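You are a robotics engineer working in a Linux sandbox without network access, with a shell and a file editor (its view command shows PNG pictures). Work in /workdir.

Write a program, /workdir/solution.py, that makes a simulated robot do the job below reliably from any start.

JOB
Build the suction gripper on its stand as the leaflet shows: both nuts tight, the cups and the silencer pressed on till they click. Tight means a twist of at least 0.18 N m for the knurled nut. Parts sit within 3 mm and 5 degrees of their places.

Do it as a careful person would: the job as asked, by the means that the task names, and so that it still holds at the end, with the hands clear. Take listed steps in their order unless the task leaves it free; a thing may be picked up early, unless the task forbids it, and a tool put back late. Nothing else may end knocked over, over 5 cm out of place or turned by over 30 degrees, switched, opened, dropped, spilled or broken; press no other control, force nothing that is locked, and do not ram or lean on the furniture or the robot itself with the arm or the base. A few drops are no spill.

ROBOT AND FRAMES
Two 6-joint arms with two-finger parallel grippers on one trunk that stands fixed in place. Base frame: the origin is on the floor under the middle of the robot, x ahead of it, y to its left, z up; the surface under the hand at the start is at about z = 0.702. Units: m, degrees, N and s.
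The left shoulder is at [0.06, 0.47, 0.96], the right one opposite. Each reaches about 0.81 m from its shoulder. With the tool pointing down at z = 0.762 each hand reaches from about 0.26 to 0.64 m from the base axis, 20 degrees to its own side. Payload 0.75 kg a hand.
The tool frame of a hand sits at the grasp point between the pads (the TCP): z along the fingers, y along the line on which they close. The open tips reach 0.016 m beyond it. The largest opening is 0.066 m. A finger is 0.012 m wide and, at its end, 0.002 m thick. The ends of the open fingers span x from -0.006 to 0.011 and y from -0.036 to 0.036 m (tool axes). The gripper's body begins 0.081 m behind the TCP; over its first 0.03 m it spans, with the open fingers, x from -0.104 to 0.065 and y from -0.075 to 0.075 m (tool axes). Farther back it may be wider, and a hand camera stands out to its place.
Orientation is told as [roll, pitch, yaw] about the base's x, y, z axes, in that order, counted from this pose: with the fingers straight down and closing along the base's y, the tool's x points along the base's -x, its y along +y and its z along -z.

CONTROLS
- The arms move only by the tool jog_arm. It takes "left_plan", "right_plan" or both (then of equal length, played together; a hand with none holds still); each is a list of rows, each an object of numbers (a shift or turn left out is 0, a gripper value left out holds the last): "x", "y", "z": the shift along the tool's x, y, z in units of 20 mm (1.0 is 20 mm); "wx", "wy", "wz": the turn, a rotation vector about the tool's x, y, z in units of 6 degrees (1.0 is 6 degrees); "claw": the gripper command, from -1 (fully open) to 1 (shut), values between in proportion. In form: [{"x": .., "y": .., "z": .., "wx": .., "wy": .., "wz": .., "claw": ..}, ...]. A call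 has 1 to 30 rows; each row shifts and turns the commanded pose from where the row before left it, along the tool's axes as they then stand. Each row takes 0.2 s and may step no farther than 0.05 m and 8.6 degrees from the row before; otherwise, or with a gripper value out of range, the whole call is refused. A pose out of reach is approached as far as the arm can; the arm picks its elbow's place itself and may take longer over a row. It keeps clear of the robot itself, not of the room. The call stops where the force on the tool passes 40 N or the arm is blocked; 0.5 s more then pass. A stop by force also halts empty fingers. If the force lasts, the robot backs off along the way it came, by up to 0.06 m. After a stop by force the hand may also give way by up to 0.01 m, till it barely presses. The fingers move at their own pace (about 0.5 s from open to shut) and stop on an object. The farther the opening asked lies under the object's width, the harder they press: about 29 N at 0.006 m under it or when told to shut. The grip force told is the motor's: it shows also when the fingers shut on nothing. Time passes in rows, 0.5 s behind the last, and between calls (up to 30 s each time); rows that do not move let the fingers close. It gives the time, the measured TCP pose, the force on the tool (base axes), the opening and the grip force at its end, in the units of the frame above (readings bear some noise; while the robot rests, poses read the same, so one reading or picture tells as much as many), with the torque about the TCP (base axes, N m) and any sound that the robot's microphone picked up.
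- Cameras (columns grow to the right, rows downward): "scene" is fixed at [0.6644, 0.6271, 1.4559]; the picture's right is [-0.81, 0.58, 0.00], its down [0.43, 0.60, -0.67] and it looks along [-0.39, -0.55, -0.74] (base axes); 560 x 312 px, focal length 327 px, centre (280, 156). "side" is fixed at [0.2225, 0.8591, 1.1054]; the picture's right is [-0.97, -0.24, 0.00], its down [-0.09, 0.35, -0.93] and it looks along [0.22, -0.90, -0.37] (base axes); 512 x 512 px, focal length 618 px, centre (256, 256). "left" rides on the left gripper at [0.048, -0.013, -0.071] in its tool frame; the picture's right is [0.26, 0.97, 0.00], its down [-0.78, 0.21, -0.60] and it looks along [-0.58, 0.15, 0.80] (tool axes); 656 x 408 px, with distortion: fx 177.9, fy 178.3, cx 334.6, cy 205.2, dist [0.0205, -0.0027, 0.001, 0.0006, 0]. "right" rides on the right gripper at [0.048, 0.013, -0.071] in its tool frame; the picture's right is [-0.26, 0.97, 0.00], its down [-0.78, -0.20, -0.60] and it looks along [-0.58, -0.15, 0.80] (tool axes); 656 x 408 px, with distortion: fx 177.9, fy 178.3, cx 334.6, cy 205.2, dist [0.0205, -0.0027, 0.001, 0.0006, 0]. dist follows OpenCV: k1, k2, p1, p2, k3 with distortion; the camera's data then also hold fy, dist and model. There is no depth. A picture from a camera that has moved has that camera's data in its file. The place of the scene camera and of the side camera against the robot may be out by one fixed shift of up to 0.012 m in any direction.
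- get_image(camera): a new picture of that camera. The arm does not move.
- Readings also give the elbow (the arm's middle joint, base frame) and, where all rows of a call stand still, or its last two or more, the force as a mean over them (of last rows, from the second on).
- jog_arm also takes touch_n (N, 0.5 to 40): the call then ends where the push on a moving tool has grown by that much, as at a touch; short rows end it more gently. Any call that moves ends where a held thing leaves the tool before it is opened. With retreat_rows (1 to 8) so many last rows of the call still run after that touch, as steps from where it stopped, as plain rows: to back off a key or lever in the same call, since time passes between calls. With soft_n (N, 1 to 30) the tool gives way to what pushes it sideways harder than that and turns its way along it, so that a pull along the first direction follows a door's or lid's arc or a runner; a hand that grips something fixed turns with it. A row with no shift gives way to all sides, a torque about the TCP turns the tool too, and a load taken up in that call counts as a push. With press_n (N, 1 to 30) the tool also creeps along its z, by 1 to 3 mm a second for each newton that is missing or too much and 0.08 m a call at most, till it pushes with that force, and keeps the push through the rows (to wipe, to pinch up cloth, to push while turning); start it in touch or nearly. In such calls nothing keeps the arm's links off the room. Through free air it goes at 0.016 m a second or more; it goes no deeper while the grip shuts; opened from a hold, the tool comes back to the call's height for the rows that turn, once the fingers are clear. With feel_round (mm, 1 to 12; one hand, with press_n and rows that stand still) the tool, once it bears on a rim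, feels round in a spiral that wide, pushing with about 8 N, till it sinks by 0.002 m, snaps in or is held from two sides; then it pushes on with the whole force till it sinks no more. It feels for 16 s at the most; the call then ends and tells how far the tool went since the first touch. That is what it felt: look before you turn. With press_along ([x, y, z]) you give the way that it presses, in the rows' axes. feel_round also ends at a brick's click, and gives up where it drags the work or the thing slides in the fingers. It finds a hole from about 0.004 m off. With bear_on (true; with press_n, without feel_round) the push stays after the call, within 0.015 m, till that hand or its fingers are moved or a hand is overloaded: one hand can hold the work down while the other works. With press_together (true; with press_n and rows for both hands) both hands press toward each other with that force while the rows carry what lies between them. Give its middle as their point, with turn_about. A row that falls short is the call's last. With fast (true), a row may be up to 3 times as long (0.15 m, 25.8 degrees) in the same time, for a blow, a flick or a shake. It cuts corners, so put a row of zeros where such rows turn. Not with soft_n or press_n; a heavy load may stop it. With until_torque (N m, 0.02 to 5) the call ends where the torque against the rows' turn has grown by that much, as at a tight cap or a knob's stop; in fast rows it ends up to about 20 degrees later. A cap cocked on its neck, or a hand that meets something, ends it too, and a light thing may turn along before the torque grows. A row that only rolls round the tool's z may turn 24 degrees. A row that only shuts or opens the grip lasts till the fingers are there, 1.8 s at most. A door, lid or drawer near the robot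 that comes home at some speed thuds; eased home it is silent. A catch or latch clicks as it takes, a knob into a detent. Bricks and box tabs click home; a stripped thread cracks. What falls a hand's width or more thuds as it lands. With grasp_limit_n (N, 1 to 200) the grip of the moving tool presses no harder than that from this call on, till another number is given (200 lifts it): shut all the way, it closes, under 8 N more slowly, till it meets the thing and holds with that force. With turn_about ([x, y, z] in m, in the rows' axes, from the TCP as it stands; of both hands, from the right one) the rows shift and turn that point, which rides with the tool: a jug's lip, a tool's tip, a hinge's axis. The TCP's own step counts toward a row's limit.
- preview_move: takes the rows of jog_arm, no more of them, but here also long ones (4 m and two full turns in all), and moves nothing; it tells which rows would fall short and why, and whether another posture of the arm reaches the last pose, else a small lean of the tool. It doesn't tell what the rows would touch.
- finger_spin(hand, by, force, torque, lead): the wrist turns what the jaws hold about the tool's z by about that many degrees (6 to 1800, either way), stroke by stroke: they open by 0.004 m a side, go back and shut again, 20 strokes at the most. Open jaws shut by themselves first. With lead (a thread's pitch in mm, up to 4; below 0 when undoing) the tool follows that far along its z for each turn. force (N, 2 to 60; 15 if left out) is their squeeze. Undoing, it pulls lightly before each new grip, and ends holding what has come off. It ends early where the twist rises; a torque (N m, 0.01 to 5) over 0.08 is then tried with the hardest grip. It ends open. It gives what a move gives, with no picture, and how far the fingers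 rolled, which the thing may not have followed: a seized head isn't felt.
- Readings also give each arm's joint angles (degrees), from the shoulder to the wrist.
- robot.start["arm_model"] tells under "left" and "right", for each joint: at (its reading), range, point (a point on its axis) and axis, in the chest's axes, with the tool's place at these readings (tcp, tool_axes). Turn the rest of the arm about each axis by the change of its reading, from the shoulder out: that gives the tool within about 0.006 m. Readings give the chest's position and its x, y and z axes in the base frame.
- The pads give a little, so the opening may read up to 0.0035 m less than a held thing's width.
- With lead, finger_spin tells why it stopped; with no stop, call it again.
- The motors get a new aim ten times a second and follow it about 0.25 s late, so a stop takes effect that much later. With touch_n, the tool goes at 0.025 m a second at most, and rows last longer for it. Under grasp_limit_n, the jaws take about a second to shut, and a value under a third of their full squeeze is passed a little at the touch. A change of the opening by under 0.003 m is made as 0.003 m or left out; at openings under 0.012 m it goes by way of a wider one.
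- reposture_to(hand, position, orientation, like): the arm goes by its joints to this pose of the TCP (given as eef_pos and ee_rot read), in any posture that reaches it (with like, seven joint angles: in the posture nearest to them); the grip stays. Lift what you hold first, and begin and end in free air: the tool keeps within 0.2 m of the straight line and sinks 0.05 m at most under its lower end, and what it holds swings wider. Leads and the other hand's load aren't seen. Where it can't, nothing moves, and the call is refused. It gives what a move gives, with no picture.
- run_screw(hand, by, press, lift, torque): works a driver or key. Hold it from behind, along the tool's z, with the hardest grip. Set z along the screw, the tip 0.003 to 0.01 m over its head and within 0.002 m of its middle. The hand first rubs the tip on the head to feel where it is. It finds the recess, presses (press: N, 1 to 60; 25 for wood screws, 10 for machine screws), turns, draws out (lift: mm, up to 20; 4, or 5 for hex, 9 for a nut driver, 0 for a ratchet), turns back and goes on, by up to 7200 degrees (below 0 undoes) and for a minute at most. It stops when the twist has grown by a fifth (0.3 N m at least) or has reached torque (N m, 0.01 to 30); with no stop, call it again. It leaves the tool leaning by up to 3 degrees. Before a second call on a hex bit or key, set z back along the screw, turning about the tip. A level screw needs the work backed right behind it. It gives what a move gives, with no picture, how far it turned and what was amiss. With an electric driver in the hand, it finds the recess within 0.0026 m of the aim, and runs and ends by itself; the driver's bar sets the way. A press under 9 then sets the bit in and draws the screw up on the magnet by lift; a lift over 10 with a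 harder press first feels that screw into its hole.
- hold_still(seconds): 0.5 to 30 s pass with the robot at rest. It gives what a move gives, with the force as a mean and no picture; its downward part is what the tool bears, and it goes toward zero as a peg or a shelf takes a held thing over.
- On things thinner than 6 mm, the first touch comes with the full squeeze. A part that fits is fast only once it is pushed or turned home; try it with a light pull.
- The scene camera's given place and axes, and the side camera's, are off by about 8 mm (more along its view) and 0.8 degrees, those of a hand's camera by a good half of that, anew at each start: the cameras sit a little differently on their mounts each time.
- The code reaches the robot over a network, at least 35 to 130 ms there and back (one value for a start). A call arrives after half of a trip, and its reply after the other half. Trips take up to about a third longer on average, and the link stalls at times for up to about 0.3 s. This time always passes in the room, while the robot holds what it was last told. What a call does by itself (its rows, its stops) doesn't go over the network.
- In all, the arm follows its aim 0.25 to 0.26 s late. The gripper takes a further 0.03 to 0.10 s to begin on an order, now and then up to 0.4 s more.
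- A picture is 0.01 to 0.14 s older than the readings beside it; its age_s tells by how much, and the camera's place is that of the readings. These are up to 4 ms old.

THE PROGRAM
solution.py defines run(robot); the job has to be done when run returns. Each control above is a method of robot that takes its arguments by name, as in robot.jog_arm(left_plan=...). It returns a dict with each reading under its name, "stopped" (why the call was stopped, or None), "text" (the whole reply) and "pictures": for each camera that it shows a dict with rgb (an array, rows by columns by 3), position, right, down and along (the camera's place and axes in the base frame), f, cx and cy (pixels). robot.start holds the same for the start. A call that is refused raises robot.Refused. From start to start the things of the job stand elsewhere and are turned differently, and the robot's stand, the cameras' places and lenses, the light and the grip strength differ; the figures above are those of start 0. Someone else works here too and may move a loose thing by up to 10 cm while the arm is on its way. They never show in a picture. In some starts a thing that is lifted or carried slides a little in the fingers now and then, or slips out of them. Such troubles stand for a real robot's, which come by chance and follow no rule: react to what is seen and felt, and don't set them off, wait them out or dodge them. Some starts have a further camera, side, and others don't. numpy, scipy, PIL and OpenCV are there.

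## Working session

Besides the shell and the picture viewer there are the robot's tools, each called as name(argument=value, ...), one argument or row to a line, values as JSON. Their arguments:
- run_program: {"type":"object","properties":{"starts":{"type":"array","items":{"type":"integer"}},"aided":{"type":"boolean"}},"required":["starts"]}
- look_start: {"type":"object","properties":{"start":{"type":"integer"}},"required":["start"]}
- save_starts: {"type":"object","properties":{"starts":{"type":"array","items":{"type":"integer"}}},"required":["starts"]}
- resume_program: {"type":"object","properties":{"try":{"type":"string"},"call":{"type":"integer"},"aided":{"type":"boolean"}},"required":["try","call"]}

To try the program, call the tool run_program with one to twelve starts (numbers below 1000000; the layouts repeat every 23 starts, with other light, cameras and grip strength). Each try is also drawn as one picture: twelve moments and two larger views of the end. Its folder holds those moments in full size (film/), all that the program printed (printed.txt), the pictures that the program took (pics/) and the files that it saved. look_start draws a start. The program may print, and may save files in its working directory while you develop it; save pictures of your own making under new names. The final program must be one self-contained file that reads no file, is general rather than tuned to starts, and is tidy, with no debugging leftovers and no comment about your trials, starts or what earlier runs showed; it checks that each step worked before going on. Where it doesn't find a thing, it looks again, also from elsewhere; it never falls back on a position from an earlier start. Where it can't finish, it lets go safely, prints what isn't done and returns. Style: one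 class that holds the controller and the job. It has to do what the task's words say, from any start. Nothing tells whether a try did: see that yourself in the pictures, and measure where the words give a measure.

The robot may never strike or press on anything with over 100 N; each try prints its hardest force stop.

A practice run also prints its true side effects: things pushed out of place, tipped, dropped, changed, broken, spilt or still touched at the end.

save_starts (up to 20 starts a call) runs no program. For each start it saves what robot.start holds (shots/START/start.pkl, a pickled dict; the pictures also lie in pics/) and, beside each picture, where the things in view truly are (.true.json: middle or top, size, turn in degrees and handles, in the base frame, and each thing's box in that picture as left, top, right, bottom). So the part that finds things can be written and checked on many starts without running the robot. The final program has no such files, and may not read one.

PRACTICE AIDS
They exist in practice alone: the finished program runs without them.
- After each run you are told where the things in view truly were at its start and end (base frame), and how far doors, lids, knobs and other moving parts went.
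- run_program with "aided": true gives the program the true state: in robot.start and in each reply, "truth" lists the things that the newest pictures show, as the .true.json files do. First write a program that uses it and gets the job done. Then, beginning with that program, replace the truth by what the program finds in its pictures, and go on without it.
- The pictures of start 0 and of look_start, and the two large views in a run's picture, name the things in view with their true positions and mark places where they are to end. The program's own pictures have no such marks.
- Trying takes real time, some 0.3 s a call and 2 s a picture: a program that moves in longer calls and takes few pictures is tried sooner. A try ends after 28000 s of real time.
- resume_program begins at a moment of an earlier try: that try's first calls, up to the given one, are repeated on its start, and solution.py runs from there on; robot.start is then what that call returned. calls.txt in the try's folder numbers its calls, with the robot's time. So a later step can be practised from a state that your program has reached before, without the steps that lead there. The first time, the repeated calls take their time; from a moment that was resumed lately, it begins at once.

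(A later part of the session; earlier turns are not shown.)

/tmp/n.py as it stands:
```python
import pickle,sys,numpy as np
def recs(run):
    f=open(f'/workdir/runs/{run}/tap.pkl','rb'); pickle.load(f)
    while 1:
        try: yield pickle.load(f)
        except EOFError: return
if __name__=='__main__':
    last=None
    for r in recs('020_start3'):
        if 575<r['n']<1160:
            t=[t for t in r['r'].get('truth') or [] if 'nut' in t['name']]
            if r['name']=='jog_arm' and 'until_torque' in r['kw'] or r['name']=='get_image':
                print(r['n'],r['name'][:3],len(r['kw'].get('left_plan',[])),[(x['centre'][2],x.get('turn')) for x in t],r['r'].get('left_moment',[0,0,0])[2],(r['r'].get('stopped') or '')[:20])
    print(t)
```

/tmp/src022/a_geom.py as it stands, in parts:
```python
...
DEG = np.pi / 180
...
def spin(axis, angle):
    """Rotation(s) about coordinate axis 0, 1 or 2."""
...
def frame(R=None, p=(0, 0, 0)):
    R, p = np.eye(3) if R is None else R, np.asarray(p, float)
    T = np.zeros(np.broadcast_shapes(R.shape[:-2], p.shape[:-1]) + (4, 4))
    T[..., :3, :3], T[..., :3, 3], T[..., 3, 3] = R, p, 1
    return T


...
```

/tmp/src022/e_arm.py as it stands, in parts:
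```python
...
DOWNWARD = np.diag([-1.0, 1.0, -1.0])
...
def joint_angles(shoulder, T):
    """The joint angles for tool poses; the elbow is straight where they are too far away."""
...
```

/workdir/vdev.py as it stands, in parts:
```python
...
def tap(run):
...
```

```bash
cd /workdir && ls runs | tail -20 && cat lg.sh && cat e15.py && cat mk.sh && for s in 26 37 28 35; do echo == $s; grep -c 'HELD BACK' runs/022_start$s/log.txt; done; grep 'HELD BACK' runs/022_start28/log.txt | cut -c1-140 | head -60
```

```text
021_start2
021_start22
021_start4
021_start5
021_start6
021_start7
021_start8
021_start9
022_start26
022_start28
022_start33
022_start35
022_start37
022_start38
022_start39
022_start40
022_start41
022_start42
022_start43
022_start44
#!/bin/bash
# lg.sh RUN [from-pattern] : condensed log
sed -n "/${2:-== seat}/,\$p" /workdir/runs/$1/log.txt | sed 's/np.float64//g; s/  */ /g; s/\[ /[/g; s/ \]/]/g' | cut -c1-${W:-190}
LIMIT=5400
_fill=GripperBuilder.fill
def fill(b,seat):
    k=[s is seat for s in b.seats].index(True); stamp(b,'seat %d %s'%(k,seat.kind)); save(b,'ck%d_%d.pkl'%(k,b.robot.n)); _fill(b,seat)
GripperBuilder.fill=fill
def experiment(robot):
    b=GripperBuilder(robot); b.build(); stamp(b,'end'); save(b,'ckend_%d.pkl'%b.robot.n)
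    print('left',[k for k,s in enumerate(b.seats) if not s.done],'t %.0f'%b.reply['time_s'],file=sys.__stdout__)
#!/bin/bash
# mk.sh [experiment.py] : builds solution.py
cd /workdir
if [ -n "$1" ]; then cat src/[a-y]_*.py devrun.py "$@" > solution.py; else cat src/[a-z]_*.py | grep -v '#DEV$' > solution.py; fi
python3 -c "import ast;ast.parse(open('solution.py').read())" && wc -l solution.py
== 26
33
== 37
33
== 28
60
== 35
30
    HELD BACK [ 5.49 -4.5   1.28  0.42 -0.57 -0.47] [-8.8, -5.1, -3.8]
    HELD BACK [ 3.94 -0.17  7.56  0.33 -0.76 -0.31] [0.9, 0.1, -6.9]
    HELD BACK [ 6.05 -4.57  7.87  0.17 -0.23 -0.36] [3.0, 1.7, -7.7]
    HELD BACK [ 4.58 -0.08  7.56  0.08 -0.56 -0.33] [-0.6, 0.0, -7.8]
    HELD BACK [ 5.7  -5.03  3.58  0.13 -0.18 -0.57] [-2.9, -0.2, -7.1]
    HELD BACK [-1.88 -1.29 -0.2   0.11  0.16 -0.39] [1.1, -1.1, 1.2]
    HELD BACK [ 1.7   1.16  0.98  0.48 -0.39  0.15] [6.0, 6.3, -3.7]
    HELD BACK [-0.86 -1.48 -2.56 -0.03  0.09 -0.33] [-3.0, -3.6, 2.9]
    HELD BACK [-3.64 -0.92 -4.95 -0.33  0.44  0.25] [-1.7, -1.5, 6.6]
    HELD BACK [-0.65  0.49 -1.95 -0.23  0.02  0.11] [3.9, -5.5, -0.9]
    HELD BACK [ 0.01 -3.27  0.2  -0.24 -0.02 -0.17] [5.0, -1.8, -2.3]
    HELD BACK [-1.31 -3.35  1.15 -0.1  -0.12 -0.23] [-5.7, 6.5, 0.9]
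    HELD BACK [ 2.41 -2.11 -0.07 -0.05 -0.34 -0.31] [-2.7, -2.2, 0.0]
    HELD BACK [-0.97 -0.49 -4.52  0.11  0.11  0.  ] [-5.9, -5.6, 0.4]
    HELD BACK [ 0.84  3.16 -1.46  0.28 -0.06  0.52] [-0.7, 0.2, 0.8]
    HELD BACK [ 2.28  0.4   2.74 -0.09 -0.44  0.14] [6.9, -2.6, -1.9]
    HELD BACK [-5.3  -2.6  -7.36  0.02  0.46 -0.35] [0.4, -1.1, 0.6]
    HELD BACK [-4.49 -1.24 -7.68  0.17  0.61  0.1 ] [-5.2, 4.5, 0.7]
    HELD BACK [-3.43 -1.44 -7.38  0.28  0.71  0.12] [-4.5, 5.0, 1.5]
    HELD BACK [-3.61 -2.19 -6.72  0.48  0.75  0.  ] [-4.9, 3.9, 0.1]
    HELD BACK [-3.38 -2.98 -7.09  0.19  0.7  -0.25] [-4.8, 5.4, 0.6]
    HELD BACK [ 0.57 -2.63  2.93  0.19 -0.56 -0.04] [-3.8, 1.0, 1.0]
    HELD BACK [-1.13 -2.54  1.12  0.13 -0.23 -0.44] [6.1, -1.6, -2.5]
    HELD BACK [ 3.18 -1.27  2.67  0.58 -0.25 -0.51] [4.7, 4.9, -3.2]
    HELD BACK [ 2.28  3.05  6.12  0.4  -1.06 -0.47] [10.8, 5.7, -4.5]
    HELD BACK [ 2.97  1.09  3.14  0.   -0.82 -0.14] [5.7, 3.9, -3.8]
    HELD BACK [ 0.54 -3.03  4.61 -0.32 -0.4   0.24] [5.3, 3.2, -3.8]
    HELD BACK [ 2.55 -0.83  3.58 -0.33 -0.77 -0.14] [4.5, 5.1, -2.9]
    HELD BACK [-3.48 -1.88 -0.4  -0.02  0.13 -0.41] [1.8, -0.3, -0.8]
    HELD BACK [ 1.01 -1.36  4.05 -0.68  0.08 -0.02] [-0.1, 0.3, -2.2]
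    HELD BACK [ 2.27  1.6  -1.07 -0.13 -0.04  0.43] [1.4, -2.1, -1.5]
    HELD BACK [ 3.4  -0.72  3.61 -0.57 -0.93  0.06] [5.7, -4.8, -1.7]
    HELD BACK [ 1.31 -0.11 -3.1   0.09 -0.04  0.17] [-6.9, 6.8, 0.1]
    HELD BACK [-0.27 -1.01 -4.82  0.39  0.19 -0.14] [-6.1, 5.9, -0.5]
    HELD BACK [-1.23  0.74  4.09  0.05 -0.22 -0.41] [6.1, -7.1, -2.7]
    HELD BACK [ 0.41 -3.08  3.73 -0.31 -0.52 -0.23] [7.2, -7.4, -2.3]
    HELD BACK [ 1.25 -2.02  4.65 -0.5  -0.3  -0.13] [6.8, -7.6, -3.1]
    HELD BACK [ 2.05  2.09  0.92 -0.33 -0.19  0.27] [2.0, -3.2, -2.5]
    HELD BACK [-0.64  1.08 -3.85  0.46  0.39 -0.1 ] [-6.5, 5.7, 1.4]
    HELD BACK [-1.74  0.88 -5.01  0.47  0.5   0.  ] [-5.4, 6.0, 1.6]
    HELD BACK [-1.55  1.08 -4.26  0.38  0.4   0.15] [-4.7, 5.9, 1.2]
    HELD BACK [-0.13  1.78 -4.13  0.64  0.4   0.3 ] [-4.6, 6.1, 1.4]
    HELD BACK [ 0.03  1.57 -4.28  0.52  0.56  0.26] [-5.5, 6.3, 1.0]
    HELD BACK [-0.35  1.51 -5.27  0.55  0.42  0.63] [-4.5, 5.7, 2.0]
    HELD BACK [-0.66  1.5  -5.17  0.54  0.32  0.53] [-5.0, 5.6, 0.6]
    HELD BACK [-0.45  1.41 -4.24  0.2   0.33  0.54] [-5.4, 6.1, 1.7]
    HELD BACK [-1.17 -2.78  1.4  -0.13 -0.09 -0.47] [-1.2, -0.4, -2.5]
    HELD BACK [-2.37 -2.19  1.3   0.03  0.16 -0.66] [3.0, -2.6, -1.5]
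    HELD BACK [-1.01 -0.91 -2.81  0.01 -0.16  0.03] [-3.8, 3.7, 0.6]
    HELD BACK [ 1.52 -0.99  3.01 -0.06 -0.13 -0.12] [5.2, -4.8, -2.2]
    HELD BACK [-0.85  0.72  2.95 -0.08 -0.15  0.12] [8.6, 5.4, -1.4]
    HELD BACK [ 0.21 -0.87  3.64 -0.03 -0.29 -0.15] [9.8, 4.9, -1.6]
    HELD BACK [-1.57 -2.22 -2.29 -0.55  0.69  0.2 ] [2.5, 4.5, -2.7]
    HELD BACK [-1.11 -0.31 -0.91  0.28  0.29 -0.36] [-2.2, -3.7, 6.5]
    HELD BACK [ 0.16 -0.53 -4.76 -0.51  0.72 -0.01] [-6.0, -4.4, 0.6]
    HELD BACK [ 3.86 -2.46  3.92  0.28 -0.43 -0.51] [1.9, 1.6, -2.4]
    HELD BACK [-0.21 -1.79 -3.67  0.24  0.42 -0.32] [-1.1, 3.9, 8.8]
    HELD BACK [ 1.88  3.76  3.16  0.14 -0.36  0.28] [7.5, -0.5, -3.3]
    HELD BACK [ 0.46  3.48  0.92  0.29 -0.04  0.2 ] [6.0, -0.8, -2.2]
    HELD BACK [ 1.36 -0.45  0.72  0.01 -0.1  -0.1 ] [-4.7, 0.3, 1.3]
```

```bash
cd /workdir && cat devrun.py 2>/dev/null | head -150; cat src/b_shapes.py | head -60; cat src/c_models.py; sed -n 1,40p src/a_geom.py
```

```text
# ---- development harness
import pickle, time, os, sys, traceback
np.set_printoptions(suppress=True, linewidth=200, precision=2)
SC = np.array([1e3] * 3 + [1 / DEG] * 3)
LIMIT = 1500
class Overtime(BaseException): pass
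class Tap:
    def __init__(s, robot):
        s._r = robot; s.start = robot.start; s.Refused = robot.Refused; s.n = 0; s.t0 = time.time(); s.tag = ''; s.truth = robot.start.get('truth')
        s.f = open('tap.pkl', 'wb'); pickle.dump(s.start, s.f)
    def __getattr__(s, name):
        def call(**kw):
            if time.time() - s.t0 > LIMIT: raise Overtime()
            r = getattr(s._r, name)(**kw); s.n += 1
            light = dict(r, pictures={c: {k: v for k, v in p.items() if k != 'rgb'} for c, p in r.get('pictures', {}).items()})
            pickle.dump(dict(name=name, kw=kw, r=light, tag=s.tag, n=s.n), s.f); s.f.flush()
            if r.get('truth'): s.truth = r['truth']
            return r
        return call
def run(robot):
    tap = Tap(robot); t0 = time.time(); out = sys.stdout; sys.stdout = open('log.txt', 'w', buffering=1)
    try: experiment(tap)
    except BaseException: print(traceback.format_exc()); print(traceback.format_exc()[-90:], file=out)
    sys.stdout = out; print('calls', tap.n, 'real', round(time.time() - t0), 'cpu', round(time.process_time()))

def save(b, name):
    keep = b.robot, b.setbacks; b.robot = b.setbacks = None
    for t in b.things: t.shape = None
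    reply = b.reply; b.reply = {k: v for k, v in reply.items() if k != 'pictures'}
    pickle.dump(vars(b), open(name, 'wb')); b.robot, b.setbacks = keep
    for t in b.things: t.shape = SHAPES[t.kind]
def restore(robot, name):
    b = GripperBuilder.__new__(GripperBuilder); vars(b).update(pickle.load(open(name, 'rb'))); b.robot = robot
    for t in b.things: t.shape = SHAPES[t.kind]
    b.snapped = False; b.deadline = 1e9; b.setbacks = RuntimeError, ValueError, IndexError, cv2.error, robot.Refused
    for t in b.things: vars(t).setdefault('unseen', 0)
    for seat in b.seats: vars(seat).setdefault('proud', 0.0); vars(seat).setdefault('done', seat.thing is not None)
    return b
def stamp(b, text): print('== %s  call %d  t %.0f  cpu %.0f' % (text, b.robot.n, b.reply['time_s'], time.process_time()))
_snap = GripperBuilder.snap
def snap(b, arm, picture=None):
    v = _snap(b, arm, picture); v.n = b.robot.n; print('     #%d %s' % (v.n, arm.name), b.tool(arm)[:3, 3] * 1e3); return v
GripperBuilder.snap = snap
def steps(b, first=0, last=99):
    for k, seat in list(enumerate(b.seats))[first:last]:
        stamp(b, 'seat %d %s' % (k, seat.kind)); save(b, 'ck%d_%d.pkl' % (k, b.robot.n)); b.fill(seat)
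    stamp(b, 'end'); save(b, 'ckend_%d.pkl' % b.robot.n)
_stock = GripperBuilder.take_stock
def take_stock(b, views, kinds):
    if hasattr(b.robot, 'n'):
        b._views = [Record(**{k: v for k, v in vars(view).items() if k not in ('rgb', 'blind', 'blinds')}) for view in views]
        save(b, 'stock_%d.pkl' % b.robot.n); del b._views
    _stock(b, views, kinds)
GripperBuilder.take_stock = take_stock
_look = GripperBuilder.look
def look(b, arm):
    v = _look(b, arm)
    if arm.held and b.robot.truth and arm.held.kind not in PLATES:
        m = b.middle(arm.held); t = min(b.robot.truth, key=lambda t: norm(np.array(t['centre']) - m))
        if norm(np.array(t['centre']) - m) < 0.012: print('      TRUE', t['name'], (np.array(t['centre']) - m) * 1e3, 'tilt', t['tilt'], 'est %.0f' % (np.arccos(min(1, b.where(arm.held)[2, 2])) / DEG))
    return v
GripperBuilder.look = look

def true_nut(b, seat):
    p = b.seat_pose(seat)[:3, 3]
    return [(t['yaw'], t['foot_top_z'][0]) for t in b.robot.truth or [] if 'nut' in t['name'] and norm(np.array(t['centre']) - p) < 0.03]
PROBE = False
def probe(b, way, seat):
    if not (PROBE and seat.done): return
    print('  PROBE')
    for torque in (0.26, 0.32): b.stroke(way, seat, 30 * DEG, until_torque=torque)
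    for _ in range(2): b.stroke(way, seat, 44 * DEG, fast=True)
    for torque in (0.26, 0.34): b.stroke(way, seat, 44 * DEG, fast=True, until_torque=torque)
    b.stroke(way, seat, 30 * DEG)
    arm = way.arm
    if way.grasp.cost == 0 and seat is b.seats[11]:
        b.orbit(arm, b.where(seat.thing), way.grasp.T, way.now, way.turns.mean())
        b.settle(arm, b.where(seat.thing) @ frame(spin(2, way.turns.mean())) @ way.grasp.T, 1.2 * MM, 0.006)
        r0 = b.reply
        for torque in (0.22, 0.35):
            b.read(b.robot.finger_spin(hand=arm.name, by=60, force=60, torque=torque, lead=1)); print('   SPIN', torque, true_nut(b, seat), b.sounds())
        r, q = b.reply, arm.q.copy(); b.read(b.robot.reposture_to(hand=arm.name, position=r[arm.name + '_eef_pos'], orientation=r[arm.name + '_ee_rot'], like=r[arm.name + '_joint angles']))
        arm.command = q; b.grip(arm, arm.ajar)


# ---------------------------------------------------------------- shapes (mm)

# How an outline shows: the weights of red, green and blue, whether the inside is higher (1),
# lower (-1) or either (0), and the least step that counts, with white at 1.
PAINTS = {
    'blue': ((-1, 0, 1), 1, 0.035), 'brass': ((0.6, 0, -1), 1, 0.035), 'green': ((-1.2, 1, -0.15), 1, 0.03),
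    'red': ((1, -1.2, 0), 1, 0.037), 'dark': ((0, 0.3, 0.7), -1, 0.03), 'hole': ((0.3, 0.4, 0.3), -1, 0.025),
    'throat': ((0.3, 0.4, 0.3), -1, 0.02), 'metal': ((0.3, 0.4, 0.3), 0, 0.02),
    'crease': ((0.3, 0.4, 0.3), 0, 0.015), 'none': ((0, 0, 0), 0, 1.0)}
PAINT = {name: i for i, name in enumerate(PAINTS)}
CHANNEL, POLARITY, CONTRAST = (np.array(column, np.float32) for column in zip(*PAINTS.values()))


def block(corners, paint, creases=False, step=5.0):
    """A six-faced solid; corner 4i + 2j + k is the low (0) or high (1) one along x, y and z."""
    V = np.array(corners, float) * MM
    planes, rims = {}, []
    for bit in (4, 2, 1):
        for high in (0, bit):
            a, b, c, d = V[[i for i in range(8) if i & bit == high]]
            middle = (a + b + c + d) / 4
            n = unit(np.cross(d - a, c - b))
            n = n * np.sign(n @ (middle - V.mean(0)))
            planes[bit, high] = np.r_[n, n @ middle]
    for bit in (4, 2, 1):
        for i in (i for i in range(8) if not i & bit):
            edge = V[i | bit] - V[i]
            count = max(1, int(norm(edge) / (step * MM)))
            sides = [planes[other, i & other][:3] for other in (4, 2, 1) if other != bit]
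            rims += [np.r_[V[i] + edge * (k + 0.5) / count, unit(edge), *sides, PAINT[paint], creases]
                     for k in range(count)]
    return Record(planes=np.array(list(planes.values())), corners=V, rims=rims, paint=PAINT[paint])


def box(x, y, z, paint, creases=False, step=5.0):
    return block([(a, b, c) for a in x for b in y for c in z], paint, creases, step)


def lathe(profile, paint, x=0.0, y=0.0, creases=(), step=1.2):
    """A solid of revolution about z from (height, radius) pairs; creases lists rims that show."""
    P = np.array([(profile[0][0], 0), *profile, (profile[-1][0], 0)], float) * MM
    along = unit(np.diff(P, axis=0))
    centre, rims, flanks = np.array([x, y, 0.0]) * MM, [], []
    for i in range(1, len(P) - 1):
        (dz0, dr0), (dz1, dr1), (z, r) = along[i - 1], along[i], P[i]
        if dr0 * dz1 - dz0 * dr1 > 0.1:
            count = int(np.clip(2 * np.pi * r / (step * MM), 12, 48))
            for angle in np.arange(count) * 2 * np.pi / count:
                out = np.array([np.cos(angle), np.sin(angle), 0])
                rims.append(np.r_[centre + out * r + UP * z, np.cross(UP, out), out * dz0 - UP * dr0,
                                  out * dz1 - UP * dr1, PAINT[paint], i - 1 in creases])
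        if dz1 > 0.1:
            count = int(round(norm(P[i + 1] - P[i]) / (step * MM)))
            flanks += [np.r_[P[i] + (P[i + 1] - P[i]) * (k + 0.5) / count, dz1, dr1, centre[:2], PAINT[paint]]
                       for k in range(count)]
    cones = [np.r_[a[0], b[0], a[1], b[1], centre[:2], PAINT[paint]]
             for a, b in zip(P, P[1:]) if b[0] > a[0]]
    return Record(cones=cones, rims=rims, flanks=flanks)


STEM_SEATS = [(x, y) for y in (17, -17) for x in (-50, 0, 50)]
STUDS = (-90, 90)
PORT = 128
CUPS = {'green': (-50, 12, 'green'), 'red': (0, 15, 'red'), 'orange': (50, 10.5, 'brass')}
CUP_GRIP = 6.0
LYING_TILTS = {'stem': 95.5, 'silencer': 91, 'green': 87, 'red': 87, 'orange': 87, 'nut': 90, 'spacer': 90}
MOST_TRIES, MOST_SECONDS = 18, 7000
PITCH, THREAD = 1 * MM, 6.2 * MM
SEATED, TIGHT, SHORT_STROKE = 0.14, 0.2, 30 * DEG
SKEWS, JERK = (0, 25 * DEG, -25 * DEG), 45 * DEG
RINGS = ('nut', 'spacer')
PLATES = ('manifold', 'keeper')
FIXTURES = ('stand', 'leaflet', 'rack', 'board', 'feet')
HUES = {'red': 1, 'orange': 24.5, 'stem': 38, 'silencer': 51.5, 'green': 131}

# The leaflet's steps: a kind of part, its place on the manifold (the manifold's own is on the stand),
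# and how far above that place it first meets its mate.
STEPS = [('manifold', (0, 0, 30), 16.5),
         *[('stem', (x, y, 4), 18) for x, y in STEM_SEATS],
         *[('spacer', (x, 0, 22), 31.5) for x in STUDS],
         ('keeper', (0, 0, 36), 31.3),
         *[('nut', (x, 0, 44), 9.5) for x in STUDS],
         *[(kind, (x, y, 67.3), 10.3) for y in (17, -17) for kind, (x, _, _) in CUPS.items()],
         ('silencer', (PORT, 0, 8), 14)]


def cup(lip, paint):
    profile = [(0, 7.8), (10.6, 8), (14.6, lip - 1), (18.6, lip - 3.8), (22.2, lip - 1), (26.5, lip - 3.8), (32, lip)]
    return shape(lathe(profile, paint, creases=(6,)), hole(0, 0, 0, 8.3, -1), hole(0, 0, 27, 5.6, 1, 'throat'))


def make_shapes():
    stem = [(0, 4.9), (1.5, 6), (18, 6), (18, 9), (32, 9), (32, 6), (63.3, 6), (63.3, 4), (72, 4), (74, 2.7)]
    return {
        **{kind: cup(lip, paint) for kind, (_, lip, paint) in CUPS.items()},
        'stem': shape(lathe(stem, 'brass', creases=(4,), step=1.5), hole(0, 0, 74, 3.5)),
        'spacer': shape(lathe([(0, 9), (14, 9)], 'dark'), hole(0, 0, 14, 6.6), hole(0, 0, 0, 6.6, -1)),
        'nut': shape(lathe([(0, 11.7), (1, 12.8), (13, 12.8), (14, 11.7)], 'metal', creases=(0, 3), step=2),
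                     *[hole(0, 0, 14, 6.2), hole(0, 0, 0, 6.2, -1)] * 3),
        'silencer': shape(lathe([(0, 3.9), (1.5, 4.9), (14, 4.9), (14, 8.4), (18, 8.4)], 'dark'),
                          lathe([(18, 8.1), (45.5, 8.1), (47, 7.5)], 'brass')),
        'manifold': shape(box((-104.8, 144.8), (-27.8, 27.8), (0.5, 22), 'blue', True),
                          *[lathe([(22, 3), (53.5, 3)], 'none', x) for x in STUDS],
                          *[hole(x, y, 22, 12.15) for x, y in STEM_SEATS],
                          hole(25, 0, 22, 10), hole(-25, 0, 22, 8.15), hole(PORT, 0, 22, 9.8)),
        'keeper': shape(box((-105, 105), (-28, 28), (0, 8), 'metal', True),
                        *[hole(x, y, 8, 13) for x, y in STEM_SEATS], *[hole(x, 0, 8, 7) for x in STUDS]),
        'stand': shape(box((-110, 150), (-50, 50), (0, 10), 'dark', True),
                       *[box((x - 12, x + 12), (-22, 22), (10, 30), 'metal', True, 4) for x in (-90, 125)],
                       *[box((x - 10, x + 10), (-12, 12), (0, 4), 'dark', step=4) for x in (-120, 160)],
                       lathe([(10, 45), (20, 45), (20, 41.5), (30, 41.5)], 'metal', creases=(1, 3), step=4),
                       lathe([(30, 5), (46, 5)], 'metal', 25, creases=(1,)),
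                       lathe([(30, 4), (46, 4)], 'metal', -25, creases=(1,))),
        'leaflet': shape(block([(x, y + 0.49 * up, 0.87 * up) for x in (-210, 210) for y in (0, 3) for up in (4, 301)],
                               'metal', step=8)),
        'feet': shape(*[box((x - 7, x + 7), (-29, 29), (0, 14), 'dark') for x in (-69, 69)]),
        'rack': shape(box((-122, 122), (-44, 44), (0, 24), 'metal', True)),
        'board': shape(box((-122, 122), (-44, 44), (0, 16), 'metal', True),
                       *[lathe([(16, 3), (22, 3)], 'none', x, y) for x in range(-100, 101, 50) for y in (-24, 24)]),
        'robot': shape(box((0, 190), (-700, 700), (600, 860), 'none', step=200),
                       box((0, 161), (-700, 700), (600, 930), 'none', step=200)),
    }


SHAPES = make_shapes()


def finger(side):
    """One finger with its knuckle, in tool axes, with the edge of its tip on the plane y = 0."""
    corners = [(-25.3, 6.7, -50), (-1.2, 0, 16), (-23.3, 30.9, -50), (-1.2, 1.9, 16),
               (21.7, 6.7, -50), (8.6, 0, 16), (21.7, 30.9, -50), (8.6, 1.9, 16)]
    return shape(block(np.array(corners) * [1, side, 1], 'dark', step=1.5),
                 box((-27, 33), (3 * side, 34 * side), (-85, -48), 'none'))


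FINGERS = {side: finger(side) for side in (1, -1)}


def fingers(opening):
    return [(FINGERS[side], frame(None, (0, side * opening / 2, 0))) for side in (1, -1)]
"""Build the suction gripper on its stand, as the leaflet shows."""
from contextlib import suppress
from itertools import product
from types import SimpleNamespace as Record

import cv2
import numpy as np

cv2.setNumThreads(1)
MM = 0.001
DEG = np.pi / 180
TABLE = 0.702
UP = np.array([0.0, 0.0, 1.0])


# ---------------------------------------------------------------- rigid motions

def unit(v):
    return v / np.maximum(np.linalg.norm(v, axis=-1, keepdims=True), 1e-12)


def norm(v):
    return np.linalg.norm(v, axis=-1)


def wrap(angle):
    return (angle + np.pi) % (2 * np.pi) - np.pi


def spin(axis, angle):
    """Rotation(s) about coordinate axis 0, 1 or 2."""
    angle = np.asarray(angle, float)
    i, j = (axis + 1) % 3, (axis + 2) % 3
    R = np.zeros(angle.shape + (3, 3))
    R[..., axis, axis] = 1
    R[..., i, i] = R[..., j, j] = np.cos(angle)
    R[..., j, i] = np.sin(angle)
    R[..., i, j] = -R[..., j, i]
    return R
```

```bash
cd /workdir && ./lg.sh 022_start26 '== seat 1[01]' | grep -v 'hint\|closer\|manifold [01B]\|stand\|keeper [01B]\|^ #' | cut -c1-150 | awk 'NR<=12 || (NR>60 && NR<130)'
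```

```text
== seat 10 nut call 525 t 772 cpu 91
 route nut [498.83 -318.63 713.51] 14.5 right skew 0 toll 0.0 beta 75 h 8 (array([372.2, 73. , 714.8]), array([0., 1., 0.]))
 nut 0.79/50 q0.45 [1.3 0.3 -5.8 6.2 -2.8 0.6]
 nut 0.78/38 q0.30 [-0.3 1.5 0.5 -6.3 1.9 -3.4]
 shut nut miss [0.42 0.67 0.1 -0.07 0.09 -0.04] w 23.8 28.9
 nut 0.97/31 q0.72 [0.2 -0.2 1.5 2.4 -1.3 0.7]
 route nut held 13.3 right skew 0 toll 0.0 beta 44 h 9 (array([372.18, 73. , 714.8]), array([0., 1., 0.]))
 nut 0.90/45 q0.48 [-0.6 -0. 1.5 -1.1 0. -0.3]
 nut 0.83/30 q0.30 [-0.3 0.5 0.1 -1.1 0. -0.3]
 put nut [0.95 0.16 -0.24 -0.62 -0.18 -0.27]
 nut 0.87/33 q0.43 [-2.6 -1.4 -4.5 3.1 0. 1.5]
 seek nut stage 0 [370.63 78.78 710.05]
 CHECK nut q 0.56 [-0.08 -0.37 1.46 -1.24 0.64 0.]
 stroke 195/195 h 0.7 w 24.2 24.2 {'until_torque': 0.14} [1.49 -1.22 1.93] 0.06 [] []
 HELD BACK [-2.01 2.02 -3.7 0.29 0.33 0.02] [7.3, -6.3, -1.3]
 stroke 195/195 h 0.2 w 0.0 0.0 {'until_torque': 0.14} [0.37 -6.21 9.27] 0.02 [] []
 SETBACK the fingers missed a nut [] 
 CHECK nut q 0.64 [0.56 -0.09 2.54 -0.78 0.31 0.]
 window left 195.0 0.0 0.0
 HELD BACK [-4.13 3.22 -6.5 0.74 0.84 -0.38] [6.1, -4.7, -1.8]
 stroke 195/195 h 0.2 w 0.0 0.0 {'until_torque': 0.14} [-0.04 -6.78 9.14] 0.02 [] []
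 SETBACK the fingers missed a nut [] 
 CHECK nut q 0.69 [0.73 0.07 4.36 0.83 0.7 0.]
 window left 195.0 0.0 0.1
 stroke 195/195 h 0.2 w 24.2 24.2 {'until_torque': 0.14} [0.97 -1.03 -0.21] 0.04 [] []
 HELD BACK [-2. 2.12 -4.81 0.27 0.23 -0.19] [-2.4, 1.8, -2.0]
 stroke 195/195 h 0.0 w 0.0 0.0 {'until_torque': 0.14} [-0.68 -10.64 9.08] 0.07 [] []
 SETBACK the fingers missed a nut [] 
 CHECK nut q 0.67 [0.64 -0.14 4.37 -0.7 0.74 0.]
 window left 195.0 0.0 0.1
 stroke 195/195 h 0.0 w 24.6 24.6 {'until_torque': 0.14} [2.51 -1.28 1.7] 0.04 [] []
 HELD BACK [-1.53 2.17 -2.82 0.5 0.72 0.26] [-0.9, 1.8, 1.0]
 stroke 195/195 h 0.0 w 23.8 23.8 {'until_torque': 0.14} [-1.08 -0.35 6.9] 0.07 [] []
 CHECK nut q 0.57 [0.08 -0.34 1.02 -0.97 0.69 0.]
 HELD BACK [-2.48 2.01 -2.99 0.42 0.3 -0.16] [3.5, -2.8, -2.2]
 stroke 195/195 h 0.5 w 23.8 23.8 {'until_torque': 0.14} [-2.74 -0.15 6.] 0.15 [] []
 HELD BACK [-3.68 2.24 -4.44 0.5 0.73 -0.36] [7.8, -5.9, -1.8]
 stroke 195/195 h 0.0 w 0.0 0.0 {'until_torque': 0.14} [1.02 -8.97 9.21] 0.03 [] []
 SETBACK the fingers missed a nut [] 
 CHECK nut q 0.64 [0.63 0.03 3.45 0.42 0.56 0.]
 window left 195.0 0.0 0.1
 HELD BACK [-3.05 0.96 -3.55 0.23 0.44 -0.35] [1.7, -1.0, -2.1]
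 stroke 195/195 h 0.0 w 0.0 0.0 {'until_torque': 0.14} [2.75 -6.14 9.69] 0.06 [] []
 SETBACK the fingers missed a nut [] 
 CHECK nut q 0.69 [0.65 0.1 3.59 0.5 0.51 -0.]
 window left 195.0 0.0 0.1
 HELD BACK [0.16 3.92 -2.42 -0.03 0.26 0.22] [3.4, -2.3, -1.8]
 stroke 194/195 h 0.0 w 0.0 0.0 {'until_torque': 0.14} [2.6 -6.64 9.46] 0.04 [] []
 SETBACK the fingers missed a nut [] 
 CHECK nut q 0.60 [0.68 0.01 4.87 0.48 1.47 -0.]
 CHECK nut q 0.62 [0.55 0.02 1.48 0.17 0.35 -0.]
 window left 195.0 0.0 0.1
 HELD BACK [-2.8 2.32 -3.98 0.37 0.65 -0.08] [4.9, -4.0, -1.5]
 stroke 195/195 h 0.0 w 0.0 0.0 {'until_torque': 0.14} [3.62 -5.82 9.15] 0.01 [] []
 SETBACK the fingers missed a nut [] 
 CHECK nut q 0.65 [0.64 -0.12 5.67 -0.19 2.06 -0.01]
 CHECK nut q 0.65 [0.49 -0.03 1.96 -0.26 0.86 0.]
 window left 195.0 0.0 0.1
 HELD BACK [-4.22 4.98 -6.65 0.78 0.86 -0.11] [6.9, -5.5, -1.4]
 stroke 195/195 h 0.0 w 0.0 0.0 {'until_torque': 0.14} [2.43 -6.42 9.32] 0.06 [] []
 SETBACK the fingers missed a nut [] 
 CHECK nut q 0.59 [0.66 0.04 3.58 0.56 0.07 -0.]
 window left 195.0 0.0 0.1
 HELD BACK [-3.69 2.07 -3.52 0.54 0.53 -0.3] [4.6, -3.5, -1.3]
 stroke 195/195 h 0.0 w 0.0 0.0 {'until_torque': 0.14} [2.69 -6.4 10.4] 0.03 [] []
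 SETBACK the fingers missed a nut [] 
 CHECK nut q 0.66 [0.77 -0.04 5.73 0.31 1.48 -0.]
 CHECK nut q 0.71 [0.64 -0.04 1.88 -0.06 0.7 0.]
 window left 195.0 0.0 0.1
 HELD BACK [-1.77 2.37 -3.5 0.62 0.52 0.18] [0.4, 0.1, 2.0]
 stroke 195/195 h 0.0 w 23.8 23.8 {'until_torque': 0.14} [-2.43 -0.21 6.48] 0.09 [] []
 HELD BACK [-6.08 3.4 -8.11 0.96 0.81 0.32] [4.3, -2.5, -0.9]
 stroke 194/195 h 0.0 w 0.0 0.0 {'until_torque': 0.14} [3.66 -5.2 9.49] 0.05 [] []
 SETBACK the fingers missed a nut [] 
 CHECK nut q 0.63 [0.72 0.21 3.95 1.64 0.54 -0.01]
 window left 195.0 0.0 0.1
 HELD BACK [-5.9 6.14 -9.09 1. 1.13 0.04] [7.4, -5.5, -1.9]
 stroke 195/195 h 0.0 w 0.0 0.0 {'until_torque': 0.14} [3.2 -7.12 9.08] 0.04 [] []
 SETBACK the fingers missed a nut [] 
 CHECK nut q 0.62 [0.47 0.21 2.74 1.45 0.85 0.]
 window left 195.0 0.0 0.1
```

```bash
cd /workdir && cat /tmp/a.py; cat /tmp/q3.py; cat nutstat.py | head -30; cat plan.py
```

```text
import sys; sys.path.insert(0,'/tmp')
from n import recs
run,a,b,name,h=sys.argv[1],int(sys.argv[2]),int(sys.argv[3]),sys.argv[4],sys.argv[5]
for r in recs(run):
    if a<=r['n']<=b:
        x=r['r']; t=[t for t in x.get('truth') or [] if name in t['name']]
        print(r['n'],r['name'][:3],len(r['kw'].get(h+'_plan',[])),x.get('time_s'),x.get(h+'_eef_pos'),x.get(h+'_ee_rot'),x.get(h+'_grip_width'),x.get(h+'_wrist_force'),x.get(h+'_moment'),[(k['centre'],k.get('tilt'),k.get('yaw')) for k in t][:2],(x.get('stopped') or '')[:40])
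import sys; sys.path.insert(0,'/workdir')
from vdev import *
for run in sorted(os.listdir('/workdir/runs')):
    if run.startswith('021'):
        st,L=tap(run)
        for l in L:
            s=l['r'].get('stopped') or ''
            if s and 'torque' not in s and 'twist' not in s and 'left the tool' not in s and l['name']=='jog_arm':
                h='left' if 'left_plan' in l['kw'] else 'right'; r=l['r']
                print(run[9:],l['n'],h[0],s[:60],np.round(np.array(r[h+'_eef_pos'])*1e3),r[h+'_ee_rot'],len(l['kw'][h+'_plan']),{k:v for k,v in l['kw'].items() if 'plan' not in k})
import re,glob,sys
for f in sorted(glob.glob('runs/%s*/log.txt'%sys.argv[1])):
    L=open(f).read().split('\n'); beta=None; cur=None; n=0
    for l in L:
        if 'route' in l and 'nut held' in l and 'seat' in l: beta=re.search(r'beta (\S+)',l).group(1)
        if 'RUB nut' in l:
            if cur is None: cur=[f.split('/')[1][9:],'b'+beta]
            cur.append('R%.1f'%float(re.search(r'\[(.*?)\]',l).group(1).split()[2]))
        if cur and 'pushed' in l: v=[float(x) for x in re.search(r'\[(.*?)\]',l).group(1).split()]; cur.append('P%.1f(%.1f,%.0fN)'%(v[2],(v[0]**2+v[1]**2)**.5,float(re.findall(r'\[(.*?)\]',l)[1].split(',')[2])))
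        if cur and 'CHECK' in l: cur.append('C%.1f'%float(re.search(r'\[(.*?)\]',l).group(1).split()[2]))
        if cur and ('window' in l or 'SETBACK' in l):
            n+=1
            if n<4: print(' '.join(cur)[:230],'OK' if 'window' in l else 'X')
            cur=None
# offline planner test: python3 plan.py 0 1 2 ...   (kinematics only)
from vdev import *
import io,contextlib
STANDS=pickle.load(open('/workdir/stands.pkl','rb'))
STANDS.update({0:(.455,.07),3:(.505,.02),2:(.505,-.03),4:(.455,.07),9:(.405,.07),14:(.505,-.18),7:(.555,-.03),13:(.455,-.03),21:(.405,.02),22:(.555,-.13),18:(.455,-.08),15:(.455,.07),12:(.455,.02),8:(.505,.02),11:(.455,-.08),1:(.505,.07)})
def build(n,seed=0):
    st=pickle.load(open(f'/workdir/shots/{n}/start.pkl','rb')); b=GripperBuilder(Record(start=st,Refused=KeyError)); rng=np.random.default_rng(n+100*seed)
    def put(kind,T): t=next(t for t in b.of(kind) if t.lost); t.T,t.lost,t.sure=T,False,True; return t
    put('stand',frame(spin(2,-np.pi/2),(*STANDS[n],TABLE))); put('leaflet',b.stand.T@frame(None,(0.02,0.11,0)))
    tr=truth(n); stems=[]
    for t in tr:
        k=KIND.get(t['name']); c=np.array(t['centre'])
        if k=='manifold': put(k,tpose(t))
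        elif k=='keeper': put(k,tpose(t)); put('feet',shifted(tpose(t),-UP*.014))
        elif k in('stem','spacer'): put(k,frame(None,c-SHAPES[k].centre)); stems.append(c); yaw=t['yaw']
        elif k:
            best=None
            for h in rng.random(30)*2*np.pi:
                R=spin(2,h)@spin(1,t['tilt']*DEG); T=frame(R,c-R@SHAPES[k].centre); g=clearance(T[None],part_points(SHAPES[k],np.eye(4)),b.bodies(),floor=0)[0]
                if best is None or g>best[0]: best=g,T
                if g>0.001: break
            put(k,best[1])
    R=spin(2,(yaw+90)*DEG); put('rack',frame(R,np.r_[np.mean(stems,0)[:2],TABLE]+R@[.025,0,0]))
    for t in b.things:
        while t.lost and t.kind!='board':
            p=np.array([b.stand.T[0,3]+rng.uniform(-.18,.1),rng.uniform(.15,.45) if t.kind=='silencer' else rng.uniform(-.45,-.1),0])
            T=resting(t.shape,spin(2,rng.random()*6.3)@spin(1,DEG*(91 if t.kind=='silencer' else rng.choice([0,0,90]))),p)
            if clearance(T[None],part_points(t.shape,np.eye(4)),b.obstacles(),floor=0)[0]>.006: t.T,t.lost,t.sure=T,False,True
    b.log=[]
    def take(leg):
        arm,t=leg.arm,leg.thing; t.origin=t.T=t.T@leg.start; arm.held,t.holder,t.grasp,t.unseen=t,arm,leg.grasp,0
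        t.T=twist(np.r_[rng.normal()*MM,0,rng.normal()*MM,0,rng.normal()*(0.7 if t.kind in PLATES else 2)*DEG,0],leg.grasp.pinch)@inverse(leg.grasp.T); b.log.append('%s%s%.0f'%(t.kind[:3],leg.arm.name[0].upper(),leg.cost)+'s'*bool(leg.skew)+'e'*bool(leg.grasp.toll==4)+('o%.0f'%(1e3*abs(apply(leg.grasp.T,leg.grasp.pinch)[0]-t.shape.centre[0])) if t.kind in PLATES else ''))
    def put_down(arm,goal): t=arm.held; arm.held=t.holder=None; t.T=goal@twist(np.r_[rng.normal(size=2)*2*MM*(goal[2,2]>.9),0,0,0,0],np.zeros(3)); t.failures+=.2; b.log.append('v' if goal[2,2]>.9 else '_')
    def mount(arm,seat):
        t=arm.held; tool=b.seat_pose(seat)@inverse(t.T); arm.held=t.holder=None; t.T=b.seat_pose(seat); b.log[-1]+='(%.0f)'%(np.arccos(-tool[2,2])/DEG)
        t.seat,seat.thing,seat.done=seat,t,True
        if seat.kind=='nut': w=max((b.window(a,seat,g) for a in b.arms for g in TURNING_GRASPS),key=lambda w:w.merit); b.log[-1]+='w%d/%d'%(15*len(w.turns)-15,w.grasp.cost*10)
    b.take,b.put_down,b.mount=take,put_down,mount; b.lift=b.enter=lambda *a:0; b.back_off=lambda:b.log.append('!'); b.sounds=lambda:''
    return b
if __name__=='__main__':
    for n in map(int,sys.argv[1:]):
        b=build(n%23,n//23); t0=time.process_time(); res='ok'
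        with contextlib.redirect_stdout(io.StringIO()):
            try:
                for k,seat in enumerate(b.seats): b.fill(seat)
            except RuntimeError as e: res='FAIL %d %s %s'%(k,seat.kind,e)
        print(n,STANDS[n%23],res,'cpu %.0f'%(time.process_time()-t0),' '.join(x for x in b.log[:70] if not os.environ.get('P') or x[:3] in os.environ['P'] or x=='!'),flush=True)
```

```bash
cd /workdir && cat > /tmp/cq.py <<'EOF'
import sys; sys.path.insert(0,'/workdir')
from vdev import *
def series(run,h):
    st,L=tap(run)
    sh=np.add(st['chest position'],st['arm_model'][h]['point'][1])
    def pose(r):
        roll,pitch,yaw=np.radians(r[h+'_ee_rot']); return frame(spin(2,yaw)@spin(1,pitch)@spin(0,roll)@DOWNWARD,r[h+'_eef_pos'])
    C=pose(st); out=[]
    for l in L:
        r=l['r']
        if l['name']=='jog_arm' and h+'_plan' in l['kw']:
            for row in l['kw'][h+'_plan']:
                v=np.array([row['x'],row['y'],row['z']])*0.02; w=np.array([row['wx'],row['wy'],row['wz']])*6*DEG
                C=C@frame(cv2.Rodrigues(w)[0],v)
            P=pose(r)
            if r['stopped'] or 'out of reach' in r['text']: C=P
            out.append(Record(n=l['n'],rows=len(l['kw'][h+'_plan']),C=C,P=P,qc=joint_angles(sh,C),q=joint_angles(sh,P),r=r,kw=l['kw']))
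    return out
if __name__=='__main__':
    run,h,a,b=sys.argv[1],sys.argv[2],int(sys.argv[3]),int(sys.argv[4])
    np.set_printoptions(suppress=True,linewidth=200,precision=2)
    for o in series(run,h):
        if a<=o.n<=b: print(o.n,o.rows,np.round(o.P[:3,3]*1e3,1),'q',np.round(o.q[:3]/DEG,2),int(o.q[5]/DEG),'c-q',np.round((o.qc-o.q)/DEG,2),o.r[h+'_wrist_force'],'w%.0f'%(o.r[h+'_grip_width']*1e3),(o.r['stopped'] or '')[:20])
EOF
grep -n 'missed a nut' -B8 runs/022_start26/log.txt | grep '#' | head -5; grep -n 'window' -A3 runs/022_start26/log.txt | grep '#' | head
```

```text
735-     #676 left [506.63 107.06 799.01]
742-     #689 left [502.8  100.53 844.12]
746-     #692 left [510.3  103.2  837.29]
755-     #706 left [511.38 102.33 837.52]
770-     #739 left [509.07 105.35 799.95]
714-     #625 left [507.4  112.57 822.73]
746-     #692 left [510.3  103.2  837.29]
755-     #706 left [511.38 102.33 837.52]
765-     #726 left [507.16 105.98 825.68]
782-     #757 left [508.29 103.94 829.2 ]
791-     #772 left [514.7  102.28 841.34]
803-     #788 left [509.02 101.9  829.64]
815-     #805 left [510.34 102.13 835.59]
824-     #820 left [512.43 103.31 838.08]
836-     #836 left [512.15 102.43 832.82]
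```

```bash
cd /workdir && python3 /tmp/cq.py 022_start26 left 660 725 | cut -c1-170
```

```text
660 1 [499.8 110.9 797.7] q [-39.07  55.26  51.13] 157 c-q [-0.35 -2.1   2.24  0.22 -1.1  -0.18] [6.7, -5.9, -1.0] w40 
661 26 [507.4 110.3 797.9] q [-38.72  57.69  46.28] -36 c-q [-0.09 -2.62  3.43  0.17 -2.37 -0.97] [4.5, -3.0, -1.7] w40 
662 1 [507.4 110.4 797.5] q [-38.7   57.55  46.65] -36 c-q [-0.1  -2.48  3.06  0.2  -2.01 -0.5 ] [6.1, -6.6, 0.8] w25 
663 26 [500.4 110.5 797.5] q [-39.15  55.68  50.33] 157 c-q [-0.31 -2.54  3.04  0.17 -1.79  0.16] [5.0, -2.8, -3.4] w25 
664 1 [499.9 110.5 797.5] q [-39.15  55.54  50.62] 157 c-q [-0.31 -2.39  2.75  0.26 -1.6  -0.16] [7.9, -5.6, -1.5] w39 
665 26 [508.3 110.4 797.2] q [-38.59  57.66  46.48] -36 c-q [-0.21 -2.6   3.23  0.36 -1.95 -0.85] [6.8, -6.1, -1.3] w39 
667 1 [507.9 110.5 797.5] q [-38.63  57.58  46.57] -36 c-q [-0.17 -2.52  3.14  0.28 -1.99 -0.68] [2.3, -3.3, 0.5] w24 
668 26 [499.3 110.  797.7] q [-39.2   55.88  49.91] 156 c-q [-0.21 -2.76  3.47  0.13 -2.22  0.31] [6.3, -5.5, -2.0] w24 
669 1 [498.9 109.3 797.7] q [-39.17  55.9   49.87] 157 c-q [-0.24 -2.78  3.51  0.44 -2.22 -0.4 ] [4.5, -3.9, -2.3] w40 
670 27 [509.1 109.2 799.2] q [-38.68  57.92  45.57] -36 c-q [-0.11 -2.85  4.13  0.21 -2.56 -0.74] [6.0, -5.8, -1.2] w40 
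671 1 [508.6 109.2 798.8] q [-38.66  57.84  45.8 ] -37 c-q [-0.49 -2.84  3.9   0.36 -2.42 -0.29] [4.4, -4.1, -1.4] w40 
672 1 [508.3 109.7 798.8] q [-38.68  57.89  45.7 ] -37 c-q [-0.48 -2.89  4.    0.26 -2.67 -0.25] [2.7, -1.8, -0.8] w25 
673 26 [501.3 110.  799.2] q [-39.12  55.61  50.13] 157 c-q [-0.33 -2.85  3.24  0.29 -2.17  0.14] [6.1, -5.0, -1.7] w25 
674 1 [501.  110.3 799.5] q [-39.14  55.6   50.1 ] 157 c-q [-0.32 -2.84  3.27  0.24 -2.35 -0.13] [1.8, -2.1, -1.9] w39 
675 26 [508.4 109.2 798.8] q [-38.72  57.62  46.24] -36 c-q [-0.08 -2.94  3.47  0.35 -2.4  -0.98] [4.3, -3.8, -2.4] w39 
677 1 [509.3 109.  800.3] q [-38.66  57.45  46.28] -36 c-q [-0.14 -2.77  3.43  0.4  -2.25 -0.45] [5.1, -4.4, 0.0] w24 
678 27 [502.4 109.4 800.1] q [-39.16  55.75  49.68] 157 c-q [-0.29 -2.91  3.51  0.13 -2.38  0.41] [5.8, -4.0, 0.1] w24 
679 1 [502.9 109.  800.3] q [-39.15  55.69  49.75] 157 c-q [-0.29 -2.85  3.44  0.14 -2.15  0.2 ] [6.2, -3.8, -1.0] w40 
680 26 [509.9 107.8 800.6] q [-38.76  57.64  45.84] -36 c-q [-0.03 -2.94  3.8   0.27 -2.29 -0.59] [8.4, -6.2, -1.1] w40 
681 1 [510.2 107.7 801.3] q [-38.77  57.59  45.8 ] -36 c-q [-0.01 -2.96  3.85  0.2  -2.3  -0.47] [7.3, -6.3, -1.3] w40 
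682 1 [511.9 105.5 806.6] q [-38.77  57.63  44.7 ] -36 c-q [-0.34 -2.17  3.6   0.39 -2.56 -0.22] [-0.6, 1.5, 0.0] w40 
683 1 [512.5 105.6 806.9] q [-38.79  57.62  44.65] -37 c-q [-0.31 -2.17  3.65  0.18 -2.52 -0.15] [-0.2, 0.5, -0.2] w0 
684 26 [501.3 104.4 806.9] q [-39.56  54.95  49.92] 157 c-q [ 0.12 -2.16  3.4   0.26 -1.95  0.41] [6.1, -5.9, 1.0] w0 
685 1 [500.2 106.3 807. ] q [-39.44  54.94  49.91] 157 c-q [-0.01 -2.15  3.41  0.41 -2.56  0.25] [-1.0, 1.8, -0.9] w40 
686 1 [500.3 106.3 807.1] q [-39.43  54.96  49.86] 157 c-q [-0.01 -2.16  3.46  0.41 -2.59  0.25] [-0.7, 0.0, -0.7] w40 
687 3 [502.6 105.  829.9] q [-39.34  53.63  47.98] 157 c-q [-0.11 -2.98  2.94  0.31 -2.09 -0.37] [-1.0, -0.3, -1.9] w40 
688 1 [504.7 103.4 843.9] q [-39.28  53.22  46.07] 157 c-q [-0.17 -3.14  3.08  0.34 -2.16 -0.46] [-0.6, 0.3, -3.1] w40 
690 1 [504.7 103.4 844.8] q [-39.29  53.07  46.19] 157 c-q [-0.16 -2.99  2.96  0.3  -2.1  -0.44] [-0.1, -0.2, -2.1] w40 
691 25 [512.4 105.4 837.5] q [-38.76  55.33  43.21] -35 c-q [-0.05 -1.43  3.78  0.43 -2.57 -0.91] [-1.1, 1.1, 0.6] w40 
693 7 [512.3 106.8 804.2] q [-38.68  57.46  45.5 ] -36 c-q [-0.13 -1.4   4.02  0.47 -2.38 -0.63] [-2.3, 1.8, 1.0] w40 
694 2 [511.9 107.1 801.1] q [-38.68  57.94  45.17] -36 c-q [-0.44 -1.84  4.36  0.55 -2.69 -0.38] [1.3, -1.0, 0.7] w40 
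695 2 [512.6 106.4 804.5] q [-38.74  57.41  45.54] -36 c-q [-0.68 -3.12  3.99  0.48 -2.49 -0.19] [6.1, -4.7, -1.8] w40 
696 1 [515.  103.3 811.8] q [-38.82  57.41  44.12] -36 c-q [-0.26 -2.13  3.92  0.3  -2.95 -0.47] [-3.8, 4.7, -0.6] w40 
697 1 [514.9 102.9 812.2] q [-38.8   57.3   44.26] -36 c-q [-0.28 -2.02  3.78  0.46 -2.79 -0.53] [-4.8, 3.6, 0.0] w0 
698 26 [501.  103.8 806.8] q [-39.66  55.04  49.76] 156 c-q [ 0.19 -2.22  3.46  0.33 -2.27  0.62] [-0.7, 1.3, -1.2] w0 
699 1 [501.3 106.2 807.1] q [-39.43  55.05  49.67] 157 c-q [-0.04 -2.23  3.55  0.4  -2.76 -0.12] [-3.6, 0.6, -0.7] w40 
700 1 [501.4 106.2 807.2] q [-39.43  55.07  49.62] 157 c-q [-0.04 -2.25  3.59  0.4  -2.79 -0.13] [-1.7, 0.7, -0.5] w40 
701 3 [504.  104.2 830.9] q [-39.41  53.61  47.83] 157 c-q [-0.05 -2.85  2.87  0.29 -2.13 -0.36] [-0.7, 0.2, -3.0] w40 
702 1 [506.4 101.7 846.4] q [-39.41  53.04  45.94] 157 c-q [-0.06 -2.91  3.13  0.42 -2.39 -0.69] [2.0, -1.9, -2.1] w40 
704 1 [508.6 100.8 849.7] q [-39.37  52.8   45.79] 157 c-q [-0.1  -2.66  3.28  0.33 -2.06 -0.62] [6.6, -5.5, -1.0] w40 
705 25 [513.2 104.6 837.7] q [-38.82  55.51  42.81] -36 c-q [ 0.02 -1.64  4.03  0.45 -2.98 -0.71] [-5.2, 3.4, 0.1] w40 
707 7 [513.6 105.2 808.7] q [-38.74  56.97  45.59] -36 c-q [ 0.01 -1.08  3.87  0.48 -2.43 -0.4 ] [-1.4, 0.2, 1.2] w40 
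708 3 [511.1 107.1 801.5] q [-38.73  57.15  46.65] -36 c-q [-0.01 -0.71  2.83  0.58 -1.76 -0.35] [2.3, -0.8, 0.5] w40 
709 1 [509.8 109.4 797.7] q [-38.69  57.5   46.69] -36 c-q [-0.06 -0.69  2.49  0.46 -1.84 -0.25] [-3.7, 2.2, 1.0] w40 
710 1 [509.6 109.8 797.5] q [-38.71  57.61  46.51] -36 c-q [-0.04 -0.8   2.66  0.36 -2.1  -0.21] [-6.6, 4.4, 0.8] w24 
711 26 [502.1 109.5 797.5] q [-39.22  56.04  49.61] 157 c-q [-0.25 -2.46  3.5   0.29 -2.4   0.32] [3.2, -2.7, -1.7] w24 
712 1 [502.8 108.8 797.2] q [-39.17  55.96  49.84] 157 c-q [-0.3  -2.37  3.27  0.46 -1.86  0.03] [6.9, -4.7, -0.8] w40 
713 26 [508.6 108.7 794.4] q [-38.81  58.01  46.34] -36 c-q [ 0.   -2.5   3.15  0.41 -1.89 -0.2 ] [7.8, -5.6, -2.4] w40 
714 1 [508.3 109.2 794.9] q [-38.77  57.73  46.8 ] -36 c-q [-0.03 -2.28  2.7   0.49 -1.66 -0.17] [5.5, -4.2, -1.9] w40 
715 1 [510.4 107.5 802.3] q [-38.75  57.7   45.4 ] -36 c-q [-0.02 -2.45  3.21  0.55 -2.65 -0.1 ] [-2.4, 1.8, -2.0] w40 
716 1 [512.3 105.3 808. ] q [-38.78  57.74  44.2 ] -36 c-q [-0.33 -1.43  3.65  0.53 -2.78 -0.37] [-6.2, 5.5, -0.5] w40 
717 1 [512.3 105.2 808. ] q [-38.79  57.76  44.16] -36 c-q [-0.32 -1.45  3.69  0.53 -2.8  -0.36] [-2.9, 3.4, 0.6] w0 
718 26 [500.5  99.9 806.6] q [-39.92  55.37  49.15] 157 c-q [ 0.46 -1.79  4.02  0.65 -2.14  0.35] [4.8, -5.9, 3.4] w0 
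719 1 [499.3  98.7 807.4] q [-40.09  55.27  49.2 ] 157 c-q [ 0.63 -1.69  3.98  0.65 -2.2   0.22] [0.2, 0.5, 0.2] w40 
720 1 [499.3  98.8 807.4] q [-40.07  55.34  49.05] 157 c-q [ 0.61 -1.76  4.13  0.69 -2.37  0.19] [-0.8, 0.1, 0.4] w40 
721 3 [502.4  98.2 825.4] q [-39.92  54.93  46.33] 157 c-q [-0.2  -3.21  3.85  0.46 -2.71 -0.32] [0.5, -0.3, -3.0] w40 
722 2 [504.8  96.2 841.2] q [-39.91  54.81  43.51] 157 c-q [-0.21 -2.93  3.54  0.48 -2.46 -0.39] [-0.8, 0.9, -3.1] w40 
724 1 [505.   95.9 841.6] q [-39.92  54.91  43.24] 157 c-q [-0.2  -3.03  3.82  0.48 -2.63 -0.38] [-1.1, 1.3, -1.6] w40 
725 27 [509.2 108.  826.6] q [-38.81  56.12  43.76] -36 c-q [-0.04 -1.39  3.86  0.53 -2.64 -0.22] [-6.1, 5.5, 0.4] w40 
```

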